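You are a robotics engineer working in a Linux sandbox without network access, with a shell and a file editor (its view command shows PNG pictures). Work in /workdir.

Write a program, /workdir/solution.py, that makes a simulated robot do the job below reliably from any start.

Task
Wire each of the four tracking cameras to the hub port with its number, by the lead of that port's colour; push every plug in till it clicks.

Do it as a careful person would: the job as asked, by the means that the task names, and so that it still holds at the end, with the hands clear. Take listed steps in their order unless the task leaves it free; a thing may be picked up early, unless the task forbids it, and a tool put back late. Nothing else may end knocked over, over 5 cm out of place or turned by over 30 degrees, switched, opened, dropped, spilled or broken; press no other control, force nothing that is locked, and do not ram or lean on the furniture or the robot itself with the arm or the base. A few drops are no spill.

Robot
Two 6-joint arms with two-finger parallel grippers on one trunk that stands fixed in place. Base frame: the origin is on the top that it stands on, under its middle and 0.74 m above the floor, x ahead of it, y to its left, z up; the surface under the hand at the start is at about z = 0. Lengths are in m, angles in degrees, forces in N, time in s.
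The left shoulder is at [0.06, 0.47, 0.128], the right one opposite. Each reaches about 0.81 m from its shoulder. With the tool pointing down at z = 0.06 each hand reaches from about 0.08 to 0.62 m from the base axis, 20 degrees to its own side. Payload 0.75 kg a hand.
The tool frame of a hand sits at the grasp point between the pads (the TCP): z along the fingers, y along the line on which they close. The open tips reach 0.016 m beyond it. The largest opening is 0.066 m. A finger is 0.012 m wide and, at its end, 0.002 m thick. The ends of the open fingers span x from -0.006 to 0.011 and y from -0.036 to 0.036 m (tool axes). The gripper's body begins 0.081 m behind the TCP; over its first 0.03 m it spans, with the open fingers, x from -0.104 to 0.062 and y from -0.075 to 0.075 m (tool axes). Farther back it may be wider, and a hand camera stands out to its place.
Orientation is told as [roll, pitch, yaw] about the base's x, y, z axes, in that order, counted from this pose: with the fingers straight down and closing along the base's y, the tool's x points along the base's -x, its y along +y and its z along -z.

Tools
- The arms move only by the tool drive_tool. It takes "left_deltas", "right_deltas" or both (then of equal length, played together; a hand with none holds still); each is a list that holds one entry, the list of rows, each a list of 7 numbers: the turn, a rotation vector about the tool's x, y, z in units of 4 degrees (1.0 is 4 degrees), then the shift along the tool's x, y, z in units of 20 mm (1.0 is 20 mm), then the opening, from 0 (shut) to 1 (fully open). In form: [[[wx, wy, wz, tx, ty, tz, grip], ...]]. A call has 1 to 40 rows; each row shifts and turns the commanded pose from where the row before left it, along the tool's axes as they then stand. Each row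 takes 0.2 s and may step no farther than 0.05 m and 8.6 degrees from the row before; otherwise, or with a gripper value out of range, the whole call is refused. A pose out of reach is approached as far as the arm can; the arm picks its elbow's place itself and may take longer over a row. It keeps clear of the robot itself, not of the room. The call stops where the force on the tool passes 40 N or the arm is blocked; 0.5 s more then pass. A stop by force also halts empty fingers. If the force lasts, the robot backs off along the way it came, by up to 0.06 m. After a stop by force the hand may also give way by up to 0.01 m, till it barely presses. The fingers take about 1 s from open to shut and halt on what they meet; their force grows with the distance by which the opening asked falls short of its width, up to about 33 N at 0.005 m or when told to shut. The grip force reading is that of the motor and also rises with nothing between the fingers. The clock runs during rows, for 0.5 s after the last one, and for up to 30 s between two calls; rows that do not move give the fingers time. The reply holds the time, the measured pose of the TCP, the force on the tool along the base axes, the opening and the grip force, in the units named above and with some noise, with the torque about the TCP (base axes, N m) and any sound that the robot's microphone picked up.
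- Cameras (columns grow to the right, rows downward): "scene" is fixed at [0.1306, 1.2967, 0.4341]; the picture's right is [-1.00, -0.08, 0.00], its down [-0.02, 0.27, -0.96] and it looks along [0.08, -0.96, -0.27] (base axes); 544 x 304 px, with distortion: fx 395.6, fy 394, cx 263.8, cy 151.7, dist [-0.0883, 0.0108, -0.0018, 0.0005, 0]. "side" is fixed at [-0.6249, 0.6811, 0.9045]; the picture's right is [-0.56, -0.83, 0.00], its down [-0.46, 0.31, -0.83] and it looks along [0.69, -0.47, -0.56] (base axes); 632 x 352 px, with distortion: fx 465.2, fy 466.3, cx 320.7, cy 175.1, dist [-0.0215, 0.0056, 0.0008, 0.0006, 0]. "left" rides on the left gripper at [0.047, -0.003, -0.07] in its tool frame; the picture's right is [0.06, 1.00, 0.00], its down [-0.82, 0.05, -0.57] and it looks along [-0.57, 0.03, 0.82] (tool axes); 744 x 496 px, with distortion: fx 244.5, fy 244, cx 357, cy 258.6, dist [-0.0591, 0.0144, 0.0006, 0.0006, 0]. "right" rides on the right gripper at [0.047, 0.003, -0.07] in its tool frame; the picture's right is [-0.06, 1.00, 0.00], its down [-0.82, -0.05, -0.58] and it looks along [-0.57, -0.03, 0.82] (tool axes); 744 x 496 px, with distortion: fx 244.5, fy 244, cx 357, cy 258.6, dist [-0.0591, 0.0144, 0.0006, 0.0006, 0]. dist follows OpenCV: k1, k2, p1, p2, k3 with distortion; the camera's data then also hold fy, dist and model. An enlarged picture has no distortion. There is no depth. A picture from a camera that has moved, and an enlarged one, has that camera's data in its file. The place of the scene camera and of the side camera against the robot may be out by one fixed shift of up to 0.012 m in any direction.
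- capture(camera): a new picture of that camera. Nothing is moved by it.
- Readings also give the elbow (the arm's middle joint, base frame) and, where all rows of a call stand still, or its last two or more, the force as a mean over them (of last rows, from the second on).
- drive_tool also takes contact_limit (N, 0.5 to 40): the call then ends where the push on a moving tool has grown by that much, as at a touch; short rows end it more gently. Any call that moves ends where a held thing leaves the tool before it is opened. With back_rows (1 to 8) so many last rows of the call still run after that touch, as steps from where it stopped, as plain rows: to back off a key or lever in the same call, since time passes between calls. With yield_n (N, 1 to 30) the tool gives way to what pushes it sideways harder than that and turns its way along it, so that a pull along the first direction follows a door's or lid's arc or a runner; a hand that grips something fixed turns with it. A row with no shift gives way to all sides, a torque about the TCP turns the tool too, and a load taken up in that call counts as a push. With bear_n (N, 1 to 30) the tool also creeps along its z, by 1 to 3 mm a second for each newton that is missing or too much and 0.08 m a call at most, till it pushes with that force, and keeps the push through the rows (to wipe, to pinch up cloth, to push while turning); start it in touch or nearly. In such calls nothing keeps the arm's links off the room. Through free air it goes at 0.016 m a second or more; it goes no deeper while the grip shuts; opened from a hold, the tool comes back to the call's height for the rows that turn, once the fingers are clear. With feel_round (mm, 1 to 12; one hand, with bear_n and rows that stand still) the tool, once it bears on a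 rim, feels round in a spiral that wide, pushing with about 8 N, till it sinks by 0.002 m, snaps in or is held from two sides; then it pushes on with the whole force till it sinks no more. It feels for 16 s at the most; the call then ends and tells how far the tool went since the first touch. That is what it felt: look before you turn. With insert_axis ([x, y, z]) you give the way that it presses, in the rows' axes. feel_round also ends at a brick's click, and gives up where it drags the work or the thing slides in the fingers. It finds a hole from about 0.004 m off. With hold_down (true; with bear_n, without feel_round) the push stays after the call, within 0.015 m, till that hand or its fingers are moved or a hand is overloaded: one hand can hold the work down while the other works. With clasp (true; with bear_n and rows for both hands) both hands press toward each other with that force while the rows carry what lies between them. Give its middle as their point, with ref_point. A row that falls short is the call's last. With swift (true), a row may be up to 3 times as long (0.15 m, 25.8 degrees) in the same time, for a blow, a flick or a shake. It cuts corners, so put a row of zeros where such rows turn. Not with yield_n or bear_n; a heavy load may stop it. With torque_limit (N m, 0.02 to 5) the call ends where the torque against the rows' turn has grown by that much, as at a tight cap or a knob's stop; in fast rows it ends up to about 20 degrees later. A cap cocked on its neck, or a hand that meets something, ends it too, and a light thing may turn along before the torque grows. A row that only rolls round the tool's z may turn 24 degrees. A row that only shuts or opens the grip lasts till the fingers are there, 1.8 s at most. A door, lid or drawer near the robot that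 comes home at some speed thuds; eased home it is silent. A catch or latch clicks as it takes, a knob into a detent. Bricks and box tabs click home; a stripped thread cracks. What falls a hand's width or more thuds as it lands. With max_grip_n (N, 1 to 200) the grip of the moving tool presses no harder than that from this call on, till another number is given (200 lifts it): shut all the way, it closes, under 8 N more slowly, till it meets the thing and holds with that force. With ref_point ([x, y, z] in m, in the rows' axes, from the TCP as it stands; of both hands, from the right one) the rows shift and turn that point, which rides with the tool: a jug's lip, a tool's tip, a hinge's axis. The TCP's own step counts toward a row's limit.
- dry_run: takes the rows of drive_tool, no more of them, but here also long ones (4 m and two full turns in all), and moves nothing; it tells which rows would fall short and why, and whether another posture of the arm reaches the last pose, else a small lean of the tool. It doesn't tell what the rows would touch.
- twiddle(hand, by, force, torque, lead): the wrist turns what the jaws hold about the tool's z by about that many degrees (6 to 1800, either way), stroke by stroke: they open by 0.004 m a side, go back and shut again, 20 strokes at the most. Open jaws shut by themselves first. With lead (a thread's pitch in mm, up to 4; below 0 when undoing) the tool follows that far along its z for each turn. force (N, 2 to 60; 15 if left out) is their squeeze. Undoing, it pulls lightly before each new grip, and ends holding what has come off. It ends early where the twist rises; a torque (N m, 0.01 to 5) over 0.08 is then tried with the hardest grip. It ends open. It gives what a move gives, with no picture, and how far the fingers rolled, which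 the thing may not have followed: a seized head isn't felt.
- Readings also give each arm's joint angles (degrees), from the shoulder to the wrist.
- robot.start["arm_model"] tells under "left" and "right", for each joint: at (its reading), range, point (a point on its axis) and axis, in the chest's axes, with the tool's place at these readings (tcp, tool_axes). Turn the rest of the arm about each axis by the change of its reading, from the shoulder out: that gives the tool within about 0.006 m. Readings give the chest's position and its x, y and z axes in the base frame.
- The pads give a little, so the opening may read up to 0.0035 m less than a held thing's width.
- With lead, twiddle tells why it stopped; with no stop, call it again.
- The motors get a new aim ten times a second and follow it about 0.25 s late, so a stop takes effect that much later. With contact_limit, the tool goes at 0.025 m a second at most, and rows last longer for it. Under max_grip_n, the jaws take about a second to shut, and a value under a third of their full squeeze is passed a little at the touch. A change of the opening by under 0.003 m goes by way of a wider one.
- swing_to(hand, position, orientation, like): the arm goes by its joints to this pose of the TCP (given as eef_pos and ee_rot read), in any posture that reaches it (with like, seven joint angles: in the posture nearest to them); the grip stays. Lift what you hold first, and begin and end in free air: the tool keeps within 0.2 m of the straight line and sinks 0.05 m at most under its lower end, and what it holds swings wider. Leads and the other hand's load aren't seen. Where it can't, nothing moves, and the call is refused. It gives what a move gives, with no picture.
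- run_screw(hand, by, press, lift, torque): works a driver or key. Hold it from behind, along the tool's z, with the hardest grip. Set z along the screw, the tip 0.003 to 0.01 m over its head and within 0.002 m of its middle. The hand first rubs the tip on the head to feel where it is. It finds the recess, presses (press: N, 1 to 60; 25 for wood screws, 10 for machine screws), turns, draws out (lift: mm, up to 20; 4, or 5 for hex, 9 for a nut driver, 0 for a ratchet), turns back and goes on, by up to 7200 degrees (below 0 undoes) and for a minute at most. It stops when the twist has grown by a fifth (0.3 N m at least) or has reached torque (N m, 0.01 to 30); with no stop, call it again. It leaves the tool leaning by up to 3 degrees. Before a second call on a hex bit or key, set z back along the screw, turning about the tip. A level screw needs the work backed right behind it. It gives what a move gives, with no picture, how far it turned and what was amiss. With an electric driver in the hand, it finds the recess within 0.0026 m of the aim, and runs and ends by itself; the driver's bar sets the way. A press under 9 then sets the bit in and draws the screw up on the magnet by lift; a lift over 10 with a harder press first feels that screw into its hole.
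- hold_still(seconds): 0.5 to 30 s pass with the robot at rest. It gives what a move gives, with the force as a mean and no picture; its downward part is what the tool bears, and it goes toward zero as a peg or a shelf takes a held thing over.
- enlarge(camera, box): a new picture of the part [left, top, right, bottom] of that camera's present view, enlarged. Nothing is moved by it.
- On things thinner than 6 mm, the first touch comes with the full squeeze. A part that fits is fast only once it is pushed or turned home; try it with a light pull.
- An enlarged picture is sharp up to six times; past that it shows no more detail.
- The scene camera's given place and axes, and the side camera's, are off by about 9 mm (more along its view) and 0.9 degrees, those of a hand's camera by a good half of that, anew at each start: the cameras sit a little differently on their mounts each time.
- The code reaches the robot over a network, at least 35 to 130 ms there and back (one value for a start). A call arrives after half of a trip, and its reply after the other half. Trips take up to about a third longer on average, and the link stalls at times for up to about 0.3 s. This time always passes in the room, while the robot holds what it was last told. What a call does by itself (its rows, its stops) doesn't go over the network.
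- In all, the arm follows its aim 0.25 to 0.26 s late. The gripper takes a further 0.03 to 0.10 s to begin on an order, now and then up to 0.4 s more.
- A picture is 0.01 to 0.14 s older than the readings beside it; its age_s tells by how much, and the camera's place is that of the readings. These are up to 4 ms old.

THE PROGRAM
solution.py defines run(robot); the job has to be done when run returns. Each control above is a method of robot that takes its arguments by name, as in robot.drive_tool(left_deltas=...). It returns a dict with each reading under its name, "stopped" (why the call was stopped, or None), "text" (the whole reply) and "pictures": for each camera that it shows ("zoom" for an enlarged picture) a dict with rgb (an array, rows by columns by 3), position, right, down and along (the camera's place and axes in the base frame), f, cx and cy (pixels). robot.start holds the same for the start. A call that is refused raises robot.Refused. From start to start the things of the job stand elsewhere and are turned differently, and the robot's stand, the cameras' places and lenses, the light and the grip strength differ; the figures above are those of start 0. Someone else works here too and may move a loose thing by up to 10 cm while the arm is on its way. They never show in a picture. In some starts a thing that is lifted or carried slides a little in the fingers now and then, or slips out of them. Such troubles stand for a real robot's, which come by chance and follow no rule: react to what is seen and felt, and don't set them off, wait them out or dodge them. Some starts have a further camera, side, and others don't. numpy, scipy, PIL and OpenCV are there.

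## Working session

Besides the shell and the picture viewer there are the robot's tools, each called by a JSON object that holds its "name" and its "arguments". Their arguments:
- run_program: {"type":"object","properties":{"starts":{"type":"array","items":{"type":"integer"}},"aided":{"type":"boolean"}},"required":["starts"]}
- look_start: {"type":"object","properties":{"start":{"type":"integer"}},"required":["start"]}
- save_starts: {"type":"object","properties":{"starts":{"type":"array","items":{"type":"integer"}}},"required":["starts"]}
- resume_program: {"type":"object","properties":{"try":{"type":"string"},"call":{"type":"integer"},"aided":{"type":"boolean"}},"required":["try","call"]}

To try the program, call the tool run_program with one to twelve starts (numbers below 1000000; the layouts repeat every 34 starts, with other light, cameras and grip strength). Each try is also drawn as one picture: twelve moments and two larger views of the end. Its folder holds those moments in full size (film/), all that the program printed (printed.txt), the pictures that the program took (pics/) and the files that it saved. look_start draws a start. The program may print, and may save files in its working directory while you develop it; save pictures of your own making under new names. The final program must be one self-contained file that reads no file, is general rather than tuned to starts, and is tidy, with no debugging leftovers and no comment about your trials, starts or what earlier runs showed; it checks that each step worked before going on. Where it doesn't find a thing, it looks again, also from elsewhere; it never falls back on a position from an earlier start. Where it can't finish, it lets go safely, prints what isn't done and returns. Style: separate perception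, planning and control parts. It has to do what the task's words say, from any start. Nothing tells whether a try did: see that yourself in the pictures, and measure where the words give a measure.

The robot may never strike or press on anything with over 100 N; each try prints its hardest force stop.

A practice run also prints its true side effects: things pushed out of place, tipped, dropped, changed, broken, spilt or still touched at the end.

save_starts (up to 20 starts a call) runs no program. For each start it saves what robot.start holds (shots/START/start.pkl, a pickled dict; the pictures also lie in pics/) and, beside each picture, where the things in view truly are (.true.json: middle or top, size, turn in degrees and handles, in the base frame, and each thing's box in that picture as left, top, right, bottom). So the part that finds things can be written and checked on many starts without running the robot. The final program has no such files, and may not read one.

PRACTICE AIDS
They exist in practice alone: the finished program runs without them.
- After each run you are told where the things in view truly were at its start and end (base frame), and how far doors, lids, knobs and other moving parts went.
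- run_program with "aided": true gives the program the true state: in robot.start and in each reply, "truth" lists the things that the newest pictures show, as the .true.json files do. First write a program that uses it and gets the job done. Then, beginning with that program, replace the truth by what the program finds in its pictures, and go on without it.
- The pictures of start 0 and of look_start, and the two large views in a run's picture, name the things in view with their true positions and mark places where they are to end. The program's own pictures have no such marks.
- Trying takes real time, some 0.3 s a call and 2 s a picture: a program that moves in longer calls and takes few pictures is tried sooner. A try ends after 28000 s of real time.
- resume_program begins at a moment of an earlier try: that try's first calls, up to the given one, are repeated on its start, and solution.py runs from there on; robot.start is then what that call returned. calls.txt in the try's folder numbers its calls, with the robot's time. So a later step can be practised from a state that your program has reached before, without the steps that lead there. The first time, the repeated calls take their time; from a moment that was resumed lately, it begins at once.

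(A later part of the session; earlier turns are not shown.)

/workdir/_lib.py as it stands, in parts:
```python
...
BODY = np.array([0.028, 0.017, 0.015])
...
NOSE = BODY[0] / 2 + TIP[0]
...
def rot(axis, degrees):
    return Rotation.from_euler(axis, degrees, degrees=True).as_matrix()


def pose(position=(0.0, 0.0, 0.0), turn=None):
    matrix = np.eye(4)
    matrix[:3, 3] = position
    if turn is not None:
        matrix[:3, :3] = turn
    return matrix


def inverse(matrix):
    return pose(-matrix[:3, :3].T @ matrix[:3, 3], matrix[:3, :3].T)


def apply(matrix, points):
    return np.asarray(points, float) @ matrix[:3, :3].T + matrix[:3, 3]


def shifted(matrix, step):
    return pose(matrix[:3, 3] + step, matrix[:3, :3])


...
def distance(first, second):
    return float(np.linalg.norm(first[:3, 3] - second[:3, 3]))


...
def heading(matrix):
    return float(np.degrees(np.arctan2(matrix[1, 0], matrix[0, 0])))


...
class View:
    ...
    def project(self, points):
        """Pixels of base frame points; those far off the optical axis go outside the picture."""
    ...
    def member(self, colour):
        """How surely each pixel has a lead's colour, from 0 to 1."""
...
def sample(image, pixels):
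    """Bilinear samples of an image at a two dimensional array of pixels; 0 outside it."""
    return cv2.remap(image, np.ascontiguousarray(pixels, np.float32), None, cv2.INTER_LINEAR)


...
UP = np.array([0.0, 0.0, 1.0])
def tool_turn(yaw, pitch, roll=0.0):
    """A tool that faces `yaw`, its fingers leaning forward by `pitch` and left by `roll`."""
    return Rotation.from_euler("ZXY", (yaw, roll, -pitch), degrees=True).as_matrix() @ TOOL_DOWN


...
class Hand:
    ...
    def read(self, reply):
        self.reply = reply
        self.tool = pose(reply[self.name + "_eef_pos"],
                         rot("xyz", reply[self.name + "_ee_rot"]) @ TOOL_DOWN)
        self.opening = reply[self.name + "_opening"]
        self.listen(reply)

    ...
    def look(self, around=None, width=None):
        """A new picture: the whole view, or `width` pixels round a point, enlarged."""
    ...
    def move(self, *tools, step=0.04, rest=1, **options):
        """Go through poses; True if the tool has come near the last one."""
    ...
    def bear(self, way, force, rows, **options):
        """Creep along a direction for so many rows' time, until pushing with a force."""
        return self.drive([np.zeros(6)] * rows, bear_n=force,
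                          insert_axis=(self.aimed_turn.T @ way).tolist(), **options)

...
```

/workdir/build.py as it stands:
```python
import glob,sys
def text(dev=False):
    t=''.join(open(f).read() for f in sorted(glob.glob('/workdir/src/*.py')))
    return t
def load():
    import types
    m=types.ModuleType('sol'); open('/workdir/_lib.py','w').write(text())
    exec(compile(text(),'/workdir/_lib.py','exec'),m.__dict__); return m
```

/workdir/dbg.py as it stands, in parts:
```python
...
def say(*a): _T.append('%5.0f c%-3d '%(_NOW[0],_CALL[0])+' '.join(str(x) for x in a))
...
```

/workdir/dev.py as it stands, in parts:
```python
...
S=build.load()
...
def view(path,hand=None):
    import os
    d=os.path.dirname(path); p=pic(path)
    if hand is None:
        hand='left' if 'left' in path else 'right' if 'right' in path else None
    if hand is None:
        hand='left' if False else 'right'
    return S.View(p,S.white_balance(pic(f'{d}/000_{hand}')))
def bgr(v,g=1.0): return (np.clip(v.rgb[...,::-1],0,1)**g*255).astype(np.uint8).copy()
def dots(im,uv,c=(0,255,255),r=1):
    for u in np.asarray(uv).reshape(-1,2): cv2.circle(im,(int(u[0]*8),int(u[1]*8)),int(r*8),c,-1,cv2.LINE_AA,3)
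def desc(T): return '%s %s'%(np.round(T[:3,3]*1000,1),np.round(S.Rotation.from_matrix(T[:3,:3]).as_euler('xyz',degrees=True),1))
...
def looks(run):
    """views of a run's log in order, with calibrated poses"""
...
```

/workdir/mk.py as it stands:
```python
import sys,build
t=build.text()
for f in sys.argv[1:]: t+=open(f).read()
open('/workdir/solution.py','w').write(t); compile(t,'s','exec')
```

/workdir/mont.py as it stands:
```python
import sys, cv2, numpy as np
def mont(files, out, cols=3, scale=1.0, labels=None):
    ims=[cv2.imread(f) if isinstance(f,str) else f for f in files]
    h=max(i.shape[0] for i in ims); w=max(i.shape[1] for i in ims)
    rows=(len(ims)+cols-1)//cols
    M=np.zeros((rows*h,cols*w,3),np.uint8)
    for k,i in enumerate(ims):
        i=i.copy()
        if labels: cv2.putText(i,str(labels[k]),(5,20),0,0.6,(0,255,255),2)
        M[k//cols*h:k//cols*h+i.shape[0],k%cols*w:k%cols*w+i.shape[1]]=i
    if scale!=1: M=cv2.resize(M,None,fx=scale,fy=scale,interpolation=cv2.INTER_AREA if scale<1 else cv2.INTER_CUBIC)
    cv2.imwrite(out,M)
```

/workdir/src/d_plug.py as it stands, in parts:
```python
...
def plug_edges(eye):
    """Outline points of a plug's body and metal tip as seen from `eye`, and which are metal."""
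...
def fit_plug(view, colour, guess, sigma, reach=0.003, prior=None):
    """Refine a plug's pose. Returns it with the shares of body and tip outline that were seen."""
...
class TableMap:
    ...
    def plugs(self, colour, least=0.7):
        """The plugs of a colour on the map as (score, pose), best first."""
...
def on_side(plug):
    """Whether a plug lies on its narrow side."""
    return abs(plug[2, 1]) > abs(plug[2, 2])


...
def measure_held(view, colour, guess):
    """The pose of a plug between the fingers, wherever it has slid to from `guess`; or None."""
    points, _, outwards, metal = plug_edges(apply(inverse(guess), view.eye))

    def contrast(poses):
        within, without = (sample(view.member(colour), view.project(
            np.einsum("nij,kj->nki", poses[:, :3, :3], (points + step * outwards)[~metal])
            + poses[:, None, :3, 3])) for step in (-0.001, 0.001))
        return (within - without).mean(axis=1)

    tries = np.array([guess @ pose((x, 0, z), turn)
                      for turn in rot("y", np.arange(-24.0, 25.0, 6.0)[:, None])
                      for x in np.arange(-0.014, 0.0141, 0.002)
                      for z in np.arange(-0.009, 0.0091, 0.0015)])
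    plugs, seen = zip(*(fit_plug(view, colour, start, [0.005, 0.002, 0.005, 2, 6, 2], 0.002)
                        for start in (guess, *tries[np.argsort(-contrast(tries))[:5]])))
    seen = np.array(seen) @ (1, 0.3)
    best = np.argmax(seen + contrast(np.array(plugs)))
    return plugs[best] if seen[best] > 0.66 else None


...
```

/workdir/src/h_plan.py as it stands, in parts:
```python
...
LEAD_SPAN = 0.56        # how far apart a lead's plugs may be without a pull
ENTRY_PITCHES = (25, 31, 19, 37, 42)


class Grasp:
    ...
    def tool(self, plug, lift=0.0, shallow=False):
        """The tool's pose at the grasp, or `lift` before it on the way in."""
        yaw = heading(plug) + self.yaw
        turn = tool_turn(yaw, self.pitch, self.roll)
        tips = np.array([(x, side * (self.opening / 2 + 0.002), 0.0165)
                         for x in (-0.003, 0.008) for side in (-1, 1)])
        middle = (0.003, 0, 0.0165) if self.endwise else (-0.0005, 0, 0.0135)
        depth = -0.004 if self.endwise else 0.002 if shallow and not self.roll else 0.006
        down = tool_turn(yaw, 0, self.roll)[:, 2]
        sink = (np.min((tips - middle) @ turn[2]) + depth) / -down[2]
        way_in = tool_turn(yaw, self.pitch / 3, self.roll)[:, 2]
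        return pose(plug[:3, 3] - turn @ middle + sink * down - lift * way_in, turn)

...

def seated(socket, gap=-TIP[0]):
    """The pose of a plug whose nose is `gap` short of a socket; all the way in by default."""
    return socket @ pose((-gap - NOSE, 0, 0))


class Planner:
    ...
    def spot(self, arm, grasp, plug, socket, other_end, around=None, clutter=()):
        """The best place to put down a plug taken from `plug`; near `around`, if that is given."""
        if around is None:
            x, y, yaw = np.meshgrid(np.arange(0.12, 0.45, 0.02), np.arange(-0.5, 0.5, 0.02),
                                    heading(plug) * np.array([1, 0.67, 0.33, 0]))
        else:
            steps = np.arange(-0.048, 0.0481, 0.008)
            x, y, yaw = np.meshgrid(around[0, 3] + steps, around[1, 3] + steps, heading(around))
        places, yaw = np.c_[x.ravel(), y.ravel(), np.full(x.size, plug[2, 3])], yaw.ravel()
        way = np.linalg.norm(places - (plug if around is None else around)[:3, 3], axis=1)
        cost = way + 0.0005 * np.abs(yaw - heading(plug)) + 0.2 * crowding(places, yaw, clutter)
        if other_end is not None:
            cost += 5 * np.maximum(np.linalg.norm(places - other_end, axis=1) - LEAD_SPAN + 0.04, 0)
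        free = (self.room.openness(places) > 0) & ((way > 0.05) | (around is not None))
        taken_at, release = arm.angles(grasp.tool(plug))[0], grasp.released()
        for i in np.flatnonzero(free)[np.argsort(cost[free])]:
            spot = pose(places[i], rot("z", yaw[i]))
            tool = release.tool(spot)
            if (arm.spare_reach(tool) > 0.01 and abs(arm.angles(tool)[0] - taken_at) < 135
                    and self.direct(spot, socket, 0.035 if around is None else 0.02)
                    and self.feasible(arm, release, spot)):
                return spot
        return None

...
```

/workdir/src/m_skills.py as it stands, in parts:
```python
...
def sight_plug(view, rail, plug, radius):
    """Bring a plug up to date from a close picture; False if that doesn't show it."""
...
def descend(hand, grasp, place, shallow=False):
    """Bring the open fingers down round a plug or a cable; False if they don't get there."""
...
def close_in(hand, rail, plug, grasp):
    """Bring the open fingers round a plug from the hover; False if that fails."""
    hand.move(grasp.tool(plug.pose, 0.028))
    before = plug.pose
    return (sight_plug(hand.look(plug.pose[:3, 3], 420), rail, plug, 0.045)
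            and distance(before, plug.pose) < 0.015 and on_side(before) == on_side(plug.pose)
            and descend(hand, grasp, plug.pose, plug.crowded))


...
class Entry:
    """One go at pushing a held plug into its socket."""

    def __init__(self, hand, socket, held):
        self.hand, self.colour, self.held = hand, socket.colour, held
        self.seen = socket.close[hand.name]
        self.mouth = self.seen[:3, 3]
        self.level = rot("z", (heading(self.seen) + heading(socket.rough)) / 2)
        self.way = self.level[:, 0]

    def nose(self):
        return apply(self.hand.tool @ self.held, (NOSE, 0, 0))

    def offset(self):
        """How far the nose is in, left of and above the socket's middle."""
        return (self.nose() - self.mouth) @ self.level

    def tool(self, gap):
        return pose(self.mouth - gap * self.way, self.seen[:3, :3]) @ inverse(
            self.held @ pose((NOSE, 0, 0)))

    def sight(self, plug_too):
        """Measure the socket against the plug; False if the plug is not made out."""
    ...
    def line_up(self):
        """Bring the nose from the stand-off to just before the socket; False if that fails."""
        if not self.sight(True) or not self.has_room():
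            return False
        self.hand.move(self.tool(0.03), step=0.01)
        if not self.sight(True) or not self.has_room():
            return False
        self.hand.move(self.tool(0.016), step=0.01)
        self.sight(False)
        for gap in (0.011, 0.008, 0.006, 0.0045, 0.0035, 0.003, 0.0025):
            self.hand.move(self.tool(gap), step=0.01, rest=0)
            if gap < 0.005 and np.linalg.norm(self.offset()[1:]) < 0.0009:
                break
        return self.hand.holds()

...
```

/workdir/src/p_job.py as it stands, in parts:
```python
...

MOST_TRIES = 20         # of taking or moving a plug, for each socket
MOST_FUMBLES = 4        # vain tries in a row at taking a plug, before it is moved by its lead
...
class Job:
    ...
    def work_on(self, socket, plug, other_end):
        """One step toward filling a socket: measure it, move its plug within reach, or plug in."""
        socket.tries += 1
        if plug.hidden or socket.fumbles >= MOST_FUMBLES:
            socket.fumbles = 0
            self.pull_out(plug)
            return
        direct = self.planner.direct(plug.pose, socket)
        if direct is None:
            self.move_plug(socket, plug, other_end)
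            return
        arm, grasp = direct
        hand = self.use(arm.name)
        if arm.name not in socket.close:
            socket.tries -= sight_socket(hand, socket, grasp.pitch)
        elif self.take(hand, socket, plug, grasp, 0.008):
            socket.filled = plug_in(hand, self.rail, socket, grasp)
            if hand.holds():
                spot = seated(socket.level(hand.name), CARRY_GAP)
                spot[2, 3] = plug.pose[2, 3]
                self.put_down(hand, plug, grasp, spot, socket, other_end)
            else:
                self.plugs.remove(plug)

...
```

```bash
cd /workdir && cat t14.py dev.py && sed -n 1,45p src/a_head.py && cat src/c_socket.py | sed -n 1,115p
```

```text
from dev import *
import sys
ims=[];labs=[]
for run in sys.argv[1:]:
    log,get=looks('runs/'+run); tools={}
    for tag,kw in log:
        if tag=='look': tools[kw['view']['n']]=kw['tool']
        if tag=='plug' and kw['kind']=='held':
            n=kw['view']['n']; v=get(kw['view']); T=tools[n]
            g=S.inverse(T)@kw['guess']; g=T@S.pose((0.002,0,0.014),g[:3,:3])
            t=time.time(); p=S.measure_held(v,kw['colour'],g); t=time.time()-t
            old=S.inverse(T)@kw['plug']
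            seen=S.fit_plug(v,kw['colour'],p,[1e-5]*3+[0.01]*3,0.0006)[1] if p is not None else 0
            d=None if p is None else np.linalg.norm((S.apply(p,(S.NOSE,0,0))-S.apply(kw['plug'],(S.NOSE,0,0)))@p[:3,1:3])
            if d is None or d>0.001 or seen[0]<0.75:
                print(run,n,kw['colour'],'old',desc(old),'new',None if p is None else desc(S.inverse(T)@p),np.round(seen,2),None if d is None else round(d*1000,1))
                im=bgr(v,0.7)
                for q,c in ((kw['plug'],(255,0,255)),(p,(0,255,0))):
                    if q is not None: dots(im,v.project(S.apply(q,S.plug_edges(S.apply(S.inverse(q),v.eye))[0])),c,1.2)
                ims.append(im[60:420,200:560]); labs.append('%s %d'%(run[9:],n))
print(t)
mont(ims[:24],'v/a.png',6,0.72,labs[:24])
import build,json,cv2,pickle,glob,time,numpy as np
from mont import mont
np.set_printoptions(precision=4,suppress=True,linewidth=200)
S=build.load()
def pic(path):
    path=path.replace('.png','')
    d={k:(np.array(v) if isinstance(v,list) else v) for k,v in json.load(open(path+'.json')).items()}
    d['rgb']=cv2.imread(path+'.png')[...,::-1].copy(); return d
def view(path,hand=None):
    import os
    d=os.path.dirname(path); p=pic(path)
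    if hand is None:
        hand='left' if 'left' in path else 'right' if 'right' in path else None
    if hand is None:
        hand='left' if False else 'right'
    return S.View(p,S.white_balance(pic(f'{d}/000_{hand}')))
def bgr(v,g=1.0): return (np.clip(v.rgb[...,::-1],0,1)**g*255).astype(np.uint8).copy()
def dots(im,uv,c=(0,255,255),r=1):
    for u in np.asarray(uv).reshape(-1,2): cv2.circle(im,(int(u[0]*8),int(u[1]*8)),int(r*8),c,-1,cv2.LINE_AA,3)
def desc(T): return '%s %s'%(np.round(T[:3,3]*1000,1),np.round(S.Rotation.from_matrix(T[:3,:3]).as_euler('xyz',degrees=True),1))
def truth(start):
    out={}
    for f in glob.glob(f'/workdir/shots/{start%34}/pics/000_*.true.json'):
        for t in json.load(open(f))['things']:
            if 'plug' in t['name']: out[(t['name'].split()[0],tuple(t['centre']))]=t
    return [(k[0],np.array(k[1]),S.wrap(t['yaw']+90),t) for k,t in sorted(out.items())]
def looks(run):
    """views of a run's log in order, with calibrated poses"""
    import re
    files=sorted((f for f in glob.glob(f'{run}/pics/*.png') if not f.split('/')[-1].startswith('000')),key=lambda f:int(f.split('/')[-1].split('_')[0]))
    log=pickle.load(open(f'{run}/log.pkl','rb'))
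    def get(d):
        v=view(files[d['n']],d['hand']); v.place(d['pose']); v.file=files[d['n']]; v.hand=d['hand']; return v
    return log,get
"""Wire four tracking cameras to their hub ports with the leads of the ports' colours.

Each colour marks two sockets, one on a camera and one on the hub. The hand cameras find the
sockets and the loose plugs; a hand takes a plug from above, lines it up by sight and pushes it in.

Parts: geometry, perception, planning, control, job. Lengths are in m, angles in degrees.
A pose is a 4 x 4 matrix. Plug and socket frames have x along the way in, y left and z up.
"""
import itertools
import re

import cv2
import numpy as np
from scipy.spatial.transform import Rotation

COLOURS = ("red", "yellow", "green", "blue")
HANDS = ("left", "right")

# A plug, about the middle of its body.
BODY = np.array([0.028, 0.017, 0.015])
BODY_ROUNDING = 0.0018
TIP = np.array([0.0128, 0.012, 0.0082])
TIP_CHAMFER = 0.0016
NOSE = BODY[0] / 2 + TIP[0]
CABLE = 0.006

# A socket's print, width by height: the coloured frame outside and inside, and the metal rim.
FRAME_OUTER = np.array([0.029, 0.0258])
FRAME_INNER = np.array([0.0191, 0.0163])
RIM = np.array([0.0136, 0.0097])


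# ======================================================================== geometry

def rot(axis, degrees):
    return Rotation.from_euler(axis, degrees, degrees=True).as_matrix()


def pose(position=(0.0, 0.0, 0.0), turn=None):
    matrix = np.eye(4)
    matrix[:3, 3] = position
    if turn is not None:
        matrix[:3, :3] = turn
    return matrix

# ------------------------------------------------------------------------ sockets

def socket_edges(count=9):
    """Points on a socket's print: place, tangent, outward direction, rectangle and side."""
    rows = []
    for ring, size in enumerate((FRAME_OUTER, FRAME_INNER, RIM)):
        for side, (y, z) in enumerate(((1, 0), (-1, 0), (0, 1), (0, -1))):
            for s in np.linspace(-0.8, 0.8, count):
                place = (0, (y + s * abs(z)) * size[0] / 2, (z + s * abs(y)) * size[1] / 2)
                rows.append((*place, 0, abs(z), abs(y), 0, y, z, ring, side))
    rows = np.array(rows)
    return rows[:, :3], rows[:, 3:6], rows[:, 6:9], rows[:, 9].astype(int), rows[:, 10].astype(int)


def fit_socket(view, colour, guess, sigma, reach=0.002, hidden=None):
    """Refine a socket's pose. Returns it with the share of each rectangle's sides that was seen.

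    `hidden` tells which base frame points something in the hand covers.
    """
    points, tangents, outwards, ring, side = socket_edges()
    tint = view.rgb @ np.float32(FRAME_TINTS[colour])
    light = view.rgb.mean(axis=2)
    scale = view.pixels_per_metre(guess[:3, 3])
    current, good = guess, np.zeros(len(points), bool)
    for span in (reach, reach / 2, 0.0007, 0.0005):
        span = max(span * scale, 1.5)
        turn = current[:3, :3].T
        world = apply(current, points)
        pixels, normals = outward_normals(view, world, tangents @ turn, outwards @ turn)
        spread = max(0.0007 * scale, 0.7)
        lines, offsets = profiles(tint, pixels, normals, span, spread)
        response = slope(lines) * np.where(ring == 0, -1, 1)[:, None]
        lines, _ = profiles(light, pixels, normals, span, spread)
        gap = int(np.clip(0.0006 * scale, 1.5, 4) / PROFILE_STEP)
        ridge = lines - (np.roll(lines, gap, axis=1) + np.roll(lines, -gap, axis=1)) / 2
        response[ring == 2] = ridge[ring == 2]
        found, strength = peaks(response, offsets, span)
        usable = view.inside(pixels, span + 4) & (strength > 0.008) & ((ring < 2) | (scale > 2500))
        if hidden is not None:
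            usable &= ~hidden(world)
        if usable.sum() < 8:
            return current, np.zeros((3, 4))
        weights = usable * np.clip(strength / 0.03, 0, 1)
        slack = max(0.5, span / 6)
        current, error = solve_pose(view, current, points, pixels + found[:, None] * normals,
                                    normals, weights, guess, sigma, slack)
        good = usable & (np.abs(error) < max(0.6, 0.00017 * scale))
    seen = [[good[(ring == r) & (side == s)].mean() for s in range(4)] for r in range(3)]
    return current, np.array(seen)


def frame_response(tint, step):
    """How well a coloured frame, upright and of the right size, is centred at each map cell."""
    outer, inner = FRAME_OUTER / 2 / step, FRAME_INNER / 2 / step
    middle, band = (outer + inner) / 2, (outer - inner).mean()
    thin = max(1, int(round(band / 2)))
    contrasts = []
    for axis in (0, 1):
        length = int(inner[1 - axis]) * 2 - 1
        strip = cv2.blur(tint, (thin, length) if axis == 0 else (length, thin))
        for sign in (-1, 1):
            on, out, within = (np.roll(strip, sign * int(round(d)), axis=1 - axis) for d in
                               (middle[axis], middle[axis] + band, middle[axis] - band))
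            contrasts += [on - out, on - within]
    contrasts = np.sort(contrasts, axis=0)
    return (contrasts[0] + contrasts[1]) / 2


def search_sockets(view, colour, faces, width, height, count):
    """Likely poses of sockets of a colour on the given trial faces, best first."""
    step = 0.001
    y, z = np.meshgrid(np.arange(-width, width, step), np.arange(-height, height, step))
    cells = np.stack([np.zeros_like(y), y, z], axis=-1)
    tint = view.rgb @ np.float32(FRAME_TINTS[colour])
    if view.pixels_per_metre(faces[0][:3, 3]) > 2 / step:
        tint = cv2.GaussianBlur(tint, (0, 0), 1.5)
    finds = []
    for face in faces:
        pixels = view.project(apply(face, cells))
        response = frame_response(sample(tint, pixels), step) * view.inside(pixels)
        tops = (response > 0.012) & (response >= cv2.dilate(response, np.ones((15, 15))))
        finds += [(response[i, j], face @ pose(cells[i, j])) for i, j in np.argwhere(tops)]
    best = []
    for _, found in sorted(finds, key=lambda find: -find[0]):
        ray = unit(found[:3, 3] - view.eye)
        if len(best) < count and all(ray @ unit(b[:3, 3] - view.eye) < 0.9992 for b in best):
            best.append(found)
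    return best


def frame_colour(view, socket):
    """The lead colour that a socket's frame has against its own dark middle, or None."""
    points, _, _, ring, _ = socket_edges()
    band = (points[ring == 0] + points[ring == 1]) / 2
    on, within = (np.median(sample(view.rgb, view.project(apply(socket, p))[None])[0], axis=0)
                  for p in (band, 0.45 * points[ring == 2]))
    own = np.maximum(on - 0.7 * within, 1e-3)
    hue, saturation, _ = cv2.cvtColor(np.float32([[own]]), cv2.COLOR_RGB2HSV)[0, 0]
    for colour, (low, high, _) in HUES.items():
        if saturation > 0.25 and abs(wrap(hue - (low + high) / 2)) < (high - low) / 2 + 7:
            return colour
    return None


def find_sockets(view, faces, width, height, colours=COLOURS):
    """The sockets that a picture shows clearly near the trial faces, as (colour, pose)."""
    finds = []
    for colour in colours:
        for guess in search_sockets(view, colour, faces, width, height, 5):
            socket, seen = fit_socket(view, colour, guess, [0.03] * 3 + [4] * 3)
            if seen[:2].mean() > 0.75 and frame_colour(view, socket) == colour:
                finds.append((colour, socket))
    return finds
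```

```bash
cd /workdir && python3 - <<'E'
import re
def sub(f,a,b):
    s=open(f).read(); assert s.count(a)==1,(f,a,s.count(a)); open(f,'w').write(s.replace(a,b))
sub('src/d_plug.py','''    def contrast(poses):
        within, without = (sample(view.member(colour), view.project(
            np.einsum("nij,kj->nki", poses[:, :3, :3], (points + step * outwards)[~metal])
            + poses[:, None, :3, 3])) for step in (-0.001, 0.001))
        return (within - without).mean(axis=1)
''','''    def coloured(poses, probes):
        probes = np.einsum("nij,kj->nki", poses[:, :3, :3], probes[~metal]) + poses[:, None, :3, 3]
        return sample(view.member(colour), view.project(probes)).mean(axis=1)

    def contrast(poses):
        return (coloured(poses, points - 0.001 * outwards) + coloured(poses, 0.45 * points)
                - coloured(poses, points + 0.001 * outwards))
''')
sub('src/d_plug.py','np.arange(-0.009, 0.0091, 0.0015)])','np.arange(-0.012, 0.0091, 0.0015)])')
sub('src/d_plug.py','''    seen = np.array(seen) @ (1, 0.3)
    best = np.argmax(seen + contrast(np.array(plugs)))
    return plugs[best] if seen[best] > 0.66 else None
''','''    plugs, seen = np.array(plugs), np.array(seen) @ (1, 0.3)
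    best = np.argmax(seen + contrast(plugs))
    return plugs[best] if seen[best] > 0.66 and coloured(plugs, 0.45 * points)[best] > 0.6 else None
''')
E
cat > t14.py <<'E'
from dev import *
import sys
ims=[];labs=[];tot=0
for run in sys.argv[1:]:
    log,get=looks('runs/'+run); tools={}
    for tag,kw in log:
        if tag=='look': tools[kw['view']['n']]=kw['tool']
        if tag=='plug' and kw['kind']=='held':
            n=kw['view']['n']; v=get(kw['view']); T=tools[n]; tot+=1
            g=kw['guess']
            t=time.time(); p=S.measure_held(v,kw['colour'],g); t=time.time()-t
            old=S.inverse(T)@kw['plug']
            seen=S.fit_plug(v,kw['colour'],p,[1e-5]*3+[0.01]*3,0.0006)[1] if p is not None else 0
            d=None if p is None else np.linalg.norm((S.apply(p,(S.NOSE,0,0))-S.apply(kw['plug'],(S.NOSE,0,0)))@p[:3,1:3])
            if d is None or d>0.001:
                print(run,n,kw['colour'],'old',desc(old),'new',None if p is None else desc(S.inverse(T)@p),np.round(seen,2),None if d is None else round(d*1000,1))
                im=bgr(v,0.7)
                for q,c in ((kw['plug'],(255,0,255)),(p,(0,255,0))):
                    if q is not None: dots(im,v.project(S.apply(q,S.plug_edges(S.apply(S.inverse(q),v.eye))[0])),c,1.2)
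                ims.append(im[40:400,200:560]); labs.append('%s %d'%(run[9:],n))
print(t,tot)
mont(ims[:24],'v/a.png',6,0.68,labs[:24])
E
python3 t14.py 018_start0 018_start1 018_start3 018_start19 | cut -c1-200
```

```text
018_start0 23 blue old [ 2.5  0.1 16.3] [-175.1  -56.9  175.2] new [ 2.1  0.2 12. ] [-175.1  -70.3  176.1] [0.29 0.  ] 4.4
018_start0 50 yellow old [-1.5 -0.1 13.2] [ 179.8  -25.  -179. ] new None 0 None
018_start0 61 yellow old [ 1.6 -0.  11.1] [-179.8  -12.4 -179.6] new None 0 None
018_start0 86 red old [-0.   0.  14.3] [-180.  -31. -180.] new None 0 None
018_start1 58 red old [ 0.8  0.  14.9] [-180.  -42. -180.] new None 0 None
018_start3 79 red old [ 4.5  0.4 11.6] [ 177.8  -31.4 -178.1] new None 0 None
018_start19 60 red old [-1.5  0.3 15.1] [ 179.4  -24.7 -179.6] new None 0 None
018_start19 61 red old [-1.9  0.3 15.2] [-179.7  -27.3 -180. ] new None 0 None
018_start19 63 red old [-1.9  0.3 15.2] [-179.7  -27.3 -180. ] new None 0 None
018_start19 67 red old [ 1.4  0.2 13.4] [ 179.1  -24.7 -179.5] new None 0 None
018_start19 68 red old [ 1.4  0.2 13.4] [ 179.1  -24.7 -179.5] new None 0 None
018_start19 108 red old [-17.7  -0.3  16.6] [ 177.4  -52.  -178. ] new [ 5.   0.3 11.6] [ 178.8  -28.4 -179.1] [0.5 1. ] 4.4
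018_start19 109 red old [-20.3  -0.1  12.2] [ 177.3  -49.3 -177.2] new None 0 None
018_start19 111 red old [-20.3  -0.1  12.2] [ 177.3  -49.3 -177.2] new None 0 None
0.3303651809692383 99
```

View /workdir/v/a.png

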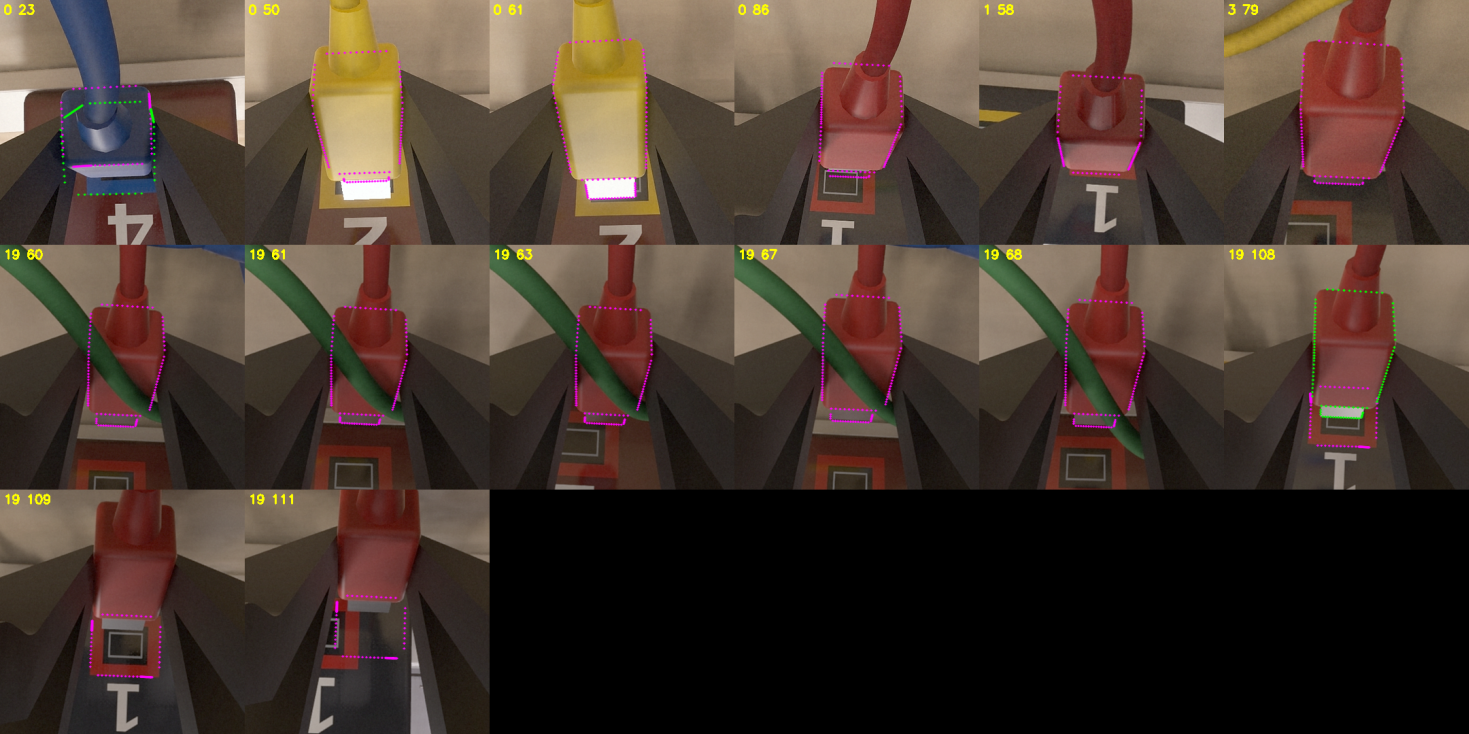

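```bash
cd /workdir && cat > t15.py <<'E'
from dev import *
import sys
def cands(view,colour,guess):
    points,_,outwards,metal=S.plug_edges(S.apply(S.inverse(guess),view.eye))
    def coloured(poses,probes):
        probes=np.einsum("nij,kj->nki",poses[:,:3,:3],probes[~metal])+poses[:,None,:3,3]
        return S.sample(view.member(colour),view.project(probes)).mean(axis=1)
    def contrast(poses): return coloured(poses,points-0.001*outwards)+coloured(poses,0.45*points)-coloured(poses,points+0.001*outwards)
    tries=np.array([guess@S.pose((x,0,z),turn) for turn in S.rot("y",np.arange(-24.0,25.0,6.0)[:,None]) for x in np.arange(-0.014,0.0141,0.002) for z in np.arange(-0.012,0.0091,0.0015)])
    plugs,seen=zip(*(S.fit_plug(view,colour,start,[0.005,0.002,0.005,2,6,2],0.002) for start in (guess,*tries[np.argsort(-contrast(tries))[:5]])))
    plugs=np.array(plugs); return plugs,np.array(seen),coloured(plugs,points-0.001*outwards),coloured(plugs,points+0.001*outwards),coloured(plugs,0.45*points)
allb=[]
for run in sys.argv[1:]:
    log,get=looks('runs/'+run); tools={}
    for tag,kw in log:
        if tag=='look': tools[kw['view']['n']]=kw['tool']
        if tag=='plug' and kw['kind']=='held':
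            n=kw['view']['n']; v=get(kw['view']); T=tools[n]
            P,seen,wi,wo,inn=cands(v,kw['colour'],kw['guess'])
            sc=seen@(1,.3)+wi-wo+inn; b=np.argmax(sc); allb.append([*seen[b],wi[b],wo[b],inn[b]])
            if (run[9:],n) in [('0',23),('0',50),('0',61),('0',86),('1',58),('3',79),('19',60),('19',68),('19',108),('19',109)]:
                print(run,n,kw['colour'])
                for i in sorted({0,*np.argsort(-sc)[:2]},key=lambda i:-sc[i]): print('   ',i,desc(S.inverse(T)@P[i]).replace('  ',' '),np.round([*seen[i],wi[i],wo[i],inn[i],sc[i]],2))
print(np.round(np.percentile(allb,[0,5,25,50,95],axis=0),2))
E
python3 t15.py 018_start0 018_start1 018_start3 018_start19 | cut -c1-200; grep -n "def member" -A22 src/b_view.py; grep -n "HUES =" -A4 src/b_view.py
```

```text
018_start0 23 blue
    5 [ 2.1 0.2 12. ] [-175.1 -70.3 176.1] [0.68 0.   0.61 0.22 0.95 2.02]
    0 [ 2.5 0.1 16.3] [-175.1 -56.9 175.2] [0.78 0.   0.8  0.22 0.65 1.99]
018_start0 50 yellow
    0 [ 0.1 -0. 11.3] [-179.8 -12.2 -179.6] [0.42 1.   0.86 0.43 0.54 1.69]
    1 [10.5 0.4 15.5] [-177.3 -43.8 176.6] [0.19 0.   0.69 0.39 1.   1.48]
018_start0 61 yellow
    0 [ 1.6 -0. 11.1] [-179.8 -12.4 -179.6] [0.57 1.   0.86 0.36 0.51 1.89]
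    3 [12.2 -0.6 11.1] [ 176.5 -33.9 -174. ] [0.22 0.21 0.56 0.26 0.98 1.57]
018_start0 86 red
    1 [ 0.4 0.1 12.8] [ 178.9 -36.2 -179.2] [0.59 0.   1.   0.36 1.   2.23]
    4 [ 0.4 0.1 12.8] [ 178.9 -36.2 -179.2] [0.57 0.   1.   0.36 1.   2.22]
    0 [ 0.3 0.2 13. ] [ 178.5 -35.9 -179. ] [0.55 0.   1.   0.36 1.   2.19]
018_start1 58 red
    5 [ 2.9 0.5 11.1] [-175.5 -39.6 176. ] [0.52 0.   0.91 0.3  0.97 2.11]
    4 [ 2.9 0.5 11.1] [-175.5 -39.6 176. ] [0.52 0.   0.91 0.3  0.97 2.11]
    0 [ 2.8 0.5 11.3] [-175.7 -39.5 176.2] [0.5  0.   0.91 0.3  0.97 2.07]
018_start3 79 red
    1 [ 4.2 0.5 10.8] [ 178.6 -26.3 -178.9] [0.44 0.3  0.98 0.51 1.   1.99]
    2 [ 4.2 0.5 10.8] [ 178.7 -26.4 -178.9] [0.44 0.26 0.98 0.52 1.   1.98]
    0 [ 4.6 0.4 11.3] [ 178.3 -31.7 -178.3] [0.44 0.53 1.   0.62 1.   1.98]
018_start19 60 red
    0 [-1.4 0.3 15.3] [ 179.4 -23.9 -179.5] [0.41 0.88 0.78 0.4  0.52 1.59]
    3 [ 4.2 0.4 23.4] [ 179.6 -50.1 -179.7] [0.11 0.   0.51 0.37 1.   1.25]
018_start19 68 red
    0 [ 0.8 0.3 13.6] [ 179.1 -27.2 -179.4] [0.4  0.86 0.79 0.47 0.58 1.56]
    1 [ 6.  0.1 22.7] [ 175.8 -48.7 -176.7] [0.21 0.   0.55 0.36 1.   1.4 ]
018_start19 108 red
    0 [ 5.  0.3 11.6] [ 178.8 -28.4 -179.1] [0.51 1.   1.   0.51 1.   2.3 ]
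    5 [ 4.9 0.3 11.7] [ 178.9 -28.4 -179. ] [0.5  1.   1.   0.51 1.   2.29]
018_start19 109 red
    1 [-16.4 -1.  35.4] [ 177.6 -57.4 -177.5] [0.38 0.   1.   0.63 1.   1.75]
    2 [-15.8  1.4 34.6] [ 179.1 -57.3 -179.4] [0.28 0.   1.   0.78 1.   1.5 ]
    0 [-17.  -0.1 16.5] [ 176.2 -51.9 -176.1] [0.38 0.   0.64 0.59 0.14 0.56]
[[0.32 0.   0.61 0.13 0.5 ]
 [0.41 0.   0.8  0.17 0.58]
 [0.52 1.   1.   0.23 0.99]
 [0.65 1.   1.   0.39 1.  ]
 [0.86 1.   1.   0.54 1.  ]]
67:    def member(self, colour):
68-        """How surely each pixel has a lead's colour, from 0 to 1."""
69-        if colour not in self._members:
70-            low, high, least = HUES[colour]
71-            hue, saturation, value = cv2.split(self.hsv())
72-            off = np.abs(wrap(hue - (low + high) / 2)) - (high - low) / 2
73-            self._members[colour] = (np.clip(0.5 - off / 5, 0, 1)
74-                                     * np.clip(0.5 + (saturation - least) / 0.1, 0, 1)
75-                                     * np.clip((saturation * value - 0.015) / 0.025, 0, 1)
76-                                     ).astype(np.float32)
77-        return self._members[colour]
78-
79-
80-def sample(image, pixels):
81-    """Bilinear samples of an image at a two dimensional array of pixels; 0 outside it."""
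82-    return cv2.remap(image, np.ascontiguousarray(pixels, np.float32), None, cv2.INTER_LINEAR)
83-
84-
85-# ------------------------------------------------------------------------ fitting edges
86-
87-PROFILE_STEP = 0.5
88-
89-
5:HUES = {"red": (-18, 15, 0.40), "yellow": (37, 60, 0.50), "green": (72, 165, 0.17),
6-        "blue": (200, 250, 0.25)}
7-# The direction in RGB in which each socket frame differs from the dark face round it.
8-FRAME_TINTS = {"red": (0.90, -0.30, -0.30), "yellow": (0.35, 0.60, -0.72),
9-               "green": (-0.55, 0.80, -0.25), "blue": (-0.62, -0.10, 0.78)}
```

```bash
cd /workdir && python3 - <<'E'
import re
def sub(f,a,b):
    s=open(f).read(); assert s.count(a)==1,(f,a,s.count(a)); open(f,'w').write(s.replace(a,b))
sub('src/d_plug.py','''        return (coloured(poses, points - 0.001 * outwards) + coloured(poses, 0.45 * points)
                - coloured(poses, points + 0.001 * outwards))
''','''        """Colour within the outline and none outside; a socket's frame has none in its middle."""
        return (coloured(poses, points - 0.001 * outwards) - coloured(poses, points + 0.001 * outwards)
                + 2 * np.minimum(coloured(poses, 0.45 * points) - 0.45, 0))
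''')
sub('src/d_plug.py','''    plugs, seen = np.array(plugs), np.array(seen) @ (1, 0.3)
    best = np.argmax(seen + contrast(plugs))
    return plugs[best] if seen[best] > 0.66 and coloured(plugs, 0.45 * points)[best] > 0.6 else None
''','''    seen, standing_out = np.array(seen) @ (1, 0.3), contrast(np.array(plugs))
    best = np.argmax(seen + standing_out)
    return plugs[best] if seen[best] > 0.45 and standing_out[best] > 0.2 else None
''')
# tilted plugs
sub('src/h_plan.py','''        yaw = heading(plug) + self.yaw
        turn = tool_turn(yaw, self.pitch, self.roll)
''','''        yaw, pitch = heading(plug) + self.yaw, self.pitch
        raised = np.degrees(np.arcsin(plug[2, 0]))
        if self.yaw == 0 and raised > 8:
            pitch = min(pitch + raised, STEEPEST_PITCH)
        turn = tool_turn(yaw, pitch, self.roll)
''')
sub('src/h_plan.py','way_in = tool_turn(yaw, self.pitch / 3, self.roll)','way_in = tool_turn(yaw, pitch / 3, self.roll)')
sub('src/h_plan.py','ENTRY_PITCHES = (25, 31, 19, 37, 42)\n','ENTRY_PITCHES = (25, 31, 19, 37, 42)\nSTEEPEST_PITCH = 43     # beyond it the hand\'s camera comes too near the table\n')
sub('src/h_plan.py','''        """The tool's pose at the grasp, or `lift` before it on the way in."""''','''        """The tool's pose at the grasp, or `lift` before it; it leans with a plug's raised nose."""''')
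sub('src/h_plan.py','np.full(x.size, plug[2, 3])]','np.full(x.size, resting_height(plug))]')
sub('src/h_plan.py','''def seated(socket''','''def resting_height(plug):
    """The height at which a plug is put down: flat on the table, wherever it was taken."""
    return min(plug[2, 3], BODY[2] / 2)


def seated(socket''')
sub('src/p_job.py','spot[2, 3] = plug.pose[2, 3]','spot[2, 3] = resting_height(plug.pose)')
sub('src/p_job.py','MOST_TRIES = 20 ','MOST_TRIES = 30 ')
sub('src/m_skills.py','''    hand.move(grasp.tool(plug.pose, 0.028))
    before = plug.pose
    return (sight_plug(hand.look(plug.pose[:3, 3], 420), rail, plug, 0.045)
            and distance(before, plug.pose) < 0.015 and on_side(before) == on_side(plug.pose)
            and descend(hand, grasp, plug.pose, plug.crowded))
''','''    first = plug.pose
    for _ in range(2):
        hand.move(grasp.tool(plug.pose, 0.028))
        before = plug.pose
        if (not sight_plug(hand.look(plug.pose[:3, 3], 420), rail, plug, 0.045)
                or distance(first, plug.pose) > 0.03 or on_side(first) != on_side(plug.pose)):
            break
        if distance(before, plug.pose) < 0.012:
            return descend(hand, grasp, plug.pose, plug.crowded)
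    return False
''')
sub('src/m_skills.py','''    def tool(self, gap):
        return pose(self.mouth - gap * self.way, self.seen[:3, :3]) @ inverse(
            self.held @ pose((NOSE, 0, 0)))
''','''    def tool(self, gap):
        """The tool's pose that puts the nose `gap` before the socket."""
        aim = self.mouth - gap * self.way + self.AIM_HIGH * UP
        return pose(aim, self.seen[:3, :3]) @ inverse(self.held @ pose((NOSE, 0, 0)))
''')
sub('src/m_skills.py','''    """One go at pushing a held plug into its socket."""
''','''    """One go at pushing a held plug into its socket."""

    AIM_HIGH = 0.0008       # the soft arm sinks a little as it begins to push
''')
sub('src/m_skills.py','''            if gap < 0.005 and np.linalg.norm(self.offset()[1:]) < 0.0009:''','''            if gap < 0.005 and np.linalg.norm(self.offset()[1:] - (0, self.AIM_HIGH)) < 0.0009:''')
E
python3 t14.py 018_start0 018_start1 018_start3 018_start19 | cut -c1-200
cat > x9.py <<'E'
# capture range experiment
_push=Entry.push_home
_line=Entry.line_up
def line(e):
    if not hasattr(e,'done'):
        e.done=1
        for dz in (-0.0024,-0.0012,0.0,0.0018,0.003):
            e.AIM_HIGH=dz
            if not _line(e): return False
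            o=e.offset()
            e.hand.bear(e.way,4,2)
            say('PROBE',e.hand.name,int(e.mouth[1]*1000),dz*1000,np.round(o*1000,1).tolist(),np.round(e.offset()*1000,1).tolist(),e.hand.clicked)
            e.hand.move(shifted(e.hand.tool,-(0.012+e.offset()[0])*e.way),step=0.006,rest=0)
            e.hand.move(e.tool(0.035),step=0.02)
        del e.AIM_HIGH
    return _line(e)
Entry.line_up=line
E
cat dbg.py x9.py > x9d.py; python3 mk.py x9d.py
```

```text
018_start0 50 yellow old [-1.5 -0.1 13.2] [ 179.8  -25.  -179. ] new [ 0.1 -0.  11.3] [-179.7  -12.2 -179.6] [0.42 1.  ] 7.6
018_start0 86 red old [-0.   0.  14.3] [-180.  -31. -180.] new [ 0.4  0.1 12.8] [ 178.9  -36.2 -179.2] [0.54 0.  ] 1.4
018_start1 58 red old [ 0.8  0.  14.9] [-180.  -42. -180.] new [ 2.9  0.5 11.1] [-175.5  -39.6  176. ] [0.52 0.  ] 3.5
018_start3 79 red old [ 4.5  0.4 11.6] [ 177.8  -31.4 -178.1] new [ 4.2  0.5 10.8] [ 178.6  -26.3 -178.9] [0.44 0.26] 3.3
018_start19 63 red old [-1.9  0.3 15.2] [-179.7  -27.3 -180. ] new None 0 None
018_start19 68 red old [ 1.4  0.2 13.4] [ 179.1  -24.7 -179.5] new [ 0.8  0.3 13.6] [ 179.1  -27.2 -179.4] [0.4  0.86] 1.1
018_start19 108 red old [-17.7  -0.3  16.6] [ 177.4  -52.  -178. ] new [ 5.   0.3 11.6] [ 178.8  -28.4 -179.1] [0.5 1. ] 4.4
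018_start19 109 red old [-20.3  -0.1  12.2] [ 177.3  -49.3 -177.2] new [-21.2  -0.2  10.3] [ 176.   -55.7 -176.8] [0.34 0.  ] 1.1
018_start19 111 red old [-20.3  -0.1  12.2] [ 177.3  -49.3 -177.2] new None 0 None
0.3252737522125244 99
```

{"name": "run_program", "arguments": {"starts": [0,2]}}

```text
start 0: the program ran to its end; ended at 882 s after 816 calls; force stops 0; side effects: none; picture: runs/019_start0/film.png
truly, at the start (base frame, m): blue lead middle [0.161, -0.041, 0.003]; blue plug middle [0.189, 0.279, 0.008], turned -3.0 degrees; blue plug middle [0.127, -0.361, 0.008], turned 174.0 degrees; red lead middle [0.22, 0.048, 0.003]; red plug middle [0.201, 0.369, 0.008], turned 14.0 degrees; red plug middle [0.228, -0.274, 0.008], turned -178.0 degrees; green lead middle [0.314, 0.147, 0.003]; green plug middle [0.339, 0.467, 0.008], turned -4.0 degrees; green plug middle [0.291, -0.175, 0.008], turned 176.0 degrees; yellow lead middle [0.328, -0.023, 0.003]; yellow plug middle [0.355, 0.298, 0.008], turned -5.0 degrees; yellow plug middle [0.299, -0.343, 0.008], turned 175.0 degrees
truly, at the end (base frame, m): blue lead middle [0.261, -0.024, 0.015]; blue plug middle [0.412, -0.005, 0.034], turned -90.0 degrees; blue plug middle [0.411, -0.145, 0.034], turned -91.0 degrees; red lead middle [0.263, 0.179, 0.015]; red plug middle [0.411, 0.285, 0.034], turned -90.0 degrees; red plug middle [0.411, 0.145, 0.034], turned -90.0 degrees; green lead middle [0.273, 0.216, 0.013]; green plug middle [0.411, 0.415, 0.034], turned -90.0 degrees; green plug middle [0.411, 0.045, 0.034], turned -90.0 degrees; yellow lead middle [0.268, -0.091, 0.011]; yellow plug middle [0.411, 0.095, 0.034], turned -90.0 degrees; yellow plug middle [0.411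, -0.275, 0.034], turned -90.0 degrees
{'search': 1, 'take': 12, 'in': 8, 'dry': 16, 'down': 2, 'dryno': 7, 'pull': 1}

start 2: the program ran to its end; ended at 961 s after 874 calls; force stops 1, the hardest at 40 N; side effects: none; picture: runs/019_start2/film.png
truly, at the start (base frame, m): blue lead middle [0.208, -0.077, 0.003]; blue plug middle [0.144, 0.238, 0.008], turned 11.0 degrees; blue plug middle [0.272, -0.393, 0.008], turned -169.0 degrees; red lead middle [0.256, -0.085, 0.003]; red plug middle [0.199, 0.232, 0.008], turned 10.0 degrees; red plug middle [0.314, -0.401, 0.008], turned -170.0 degrees; green lead middle [0.395, 0.04, 0.003]; green plug middle [0.384, 0.36, 0.008], turned 0.0 degrees; green plug middle [0.463, -0.272, 0.008], turned -165.0 degrees; yellow lead middle [0.418, -0.055, 0.004]; yellow plug middle [0.411, 0.26, 0.008], turned 11.0 degrees; yellow plug middle [0.418, -0.371, 0.008], turned -176.0 degrees
truly, at the end (base frame, m): blue lead middle [0.297, -0.177, 0.014]; blue plug middle [0.461, -0.105, 0.035], turned -90.0 degrees; blue plug middle [0.461, -0.245, 0.034], turned -90.0 degrees; red lead middle [0.3, 0.128, 0.014]; red plug middle [0.461, 0.185, 0.034], turned -91.0 degrees; red plug middle [0.461, 0.045, 0.034], turned -90.0 degrees; green lead middle [0.32, 0.129, 0.012]; green plug middle [0.461, 0.315, 0.034], turned -90.0 degrees; green plug middle [0.461, -0.055, 0.034], turned -90.0 degrees; yellow lead middle [0.318, -0.188, 0.013]; yellow plug middle [0.461, -0.005, 0.034], turned -90.0 degrees; yellow plug middle [0.461, -0.375, 0.034], turned -90.0 degrees
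{'search': 1, 'take': 18, 'in': 8, 'down': 5, 'forcestop': 1, 'dry': 3}
```

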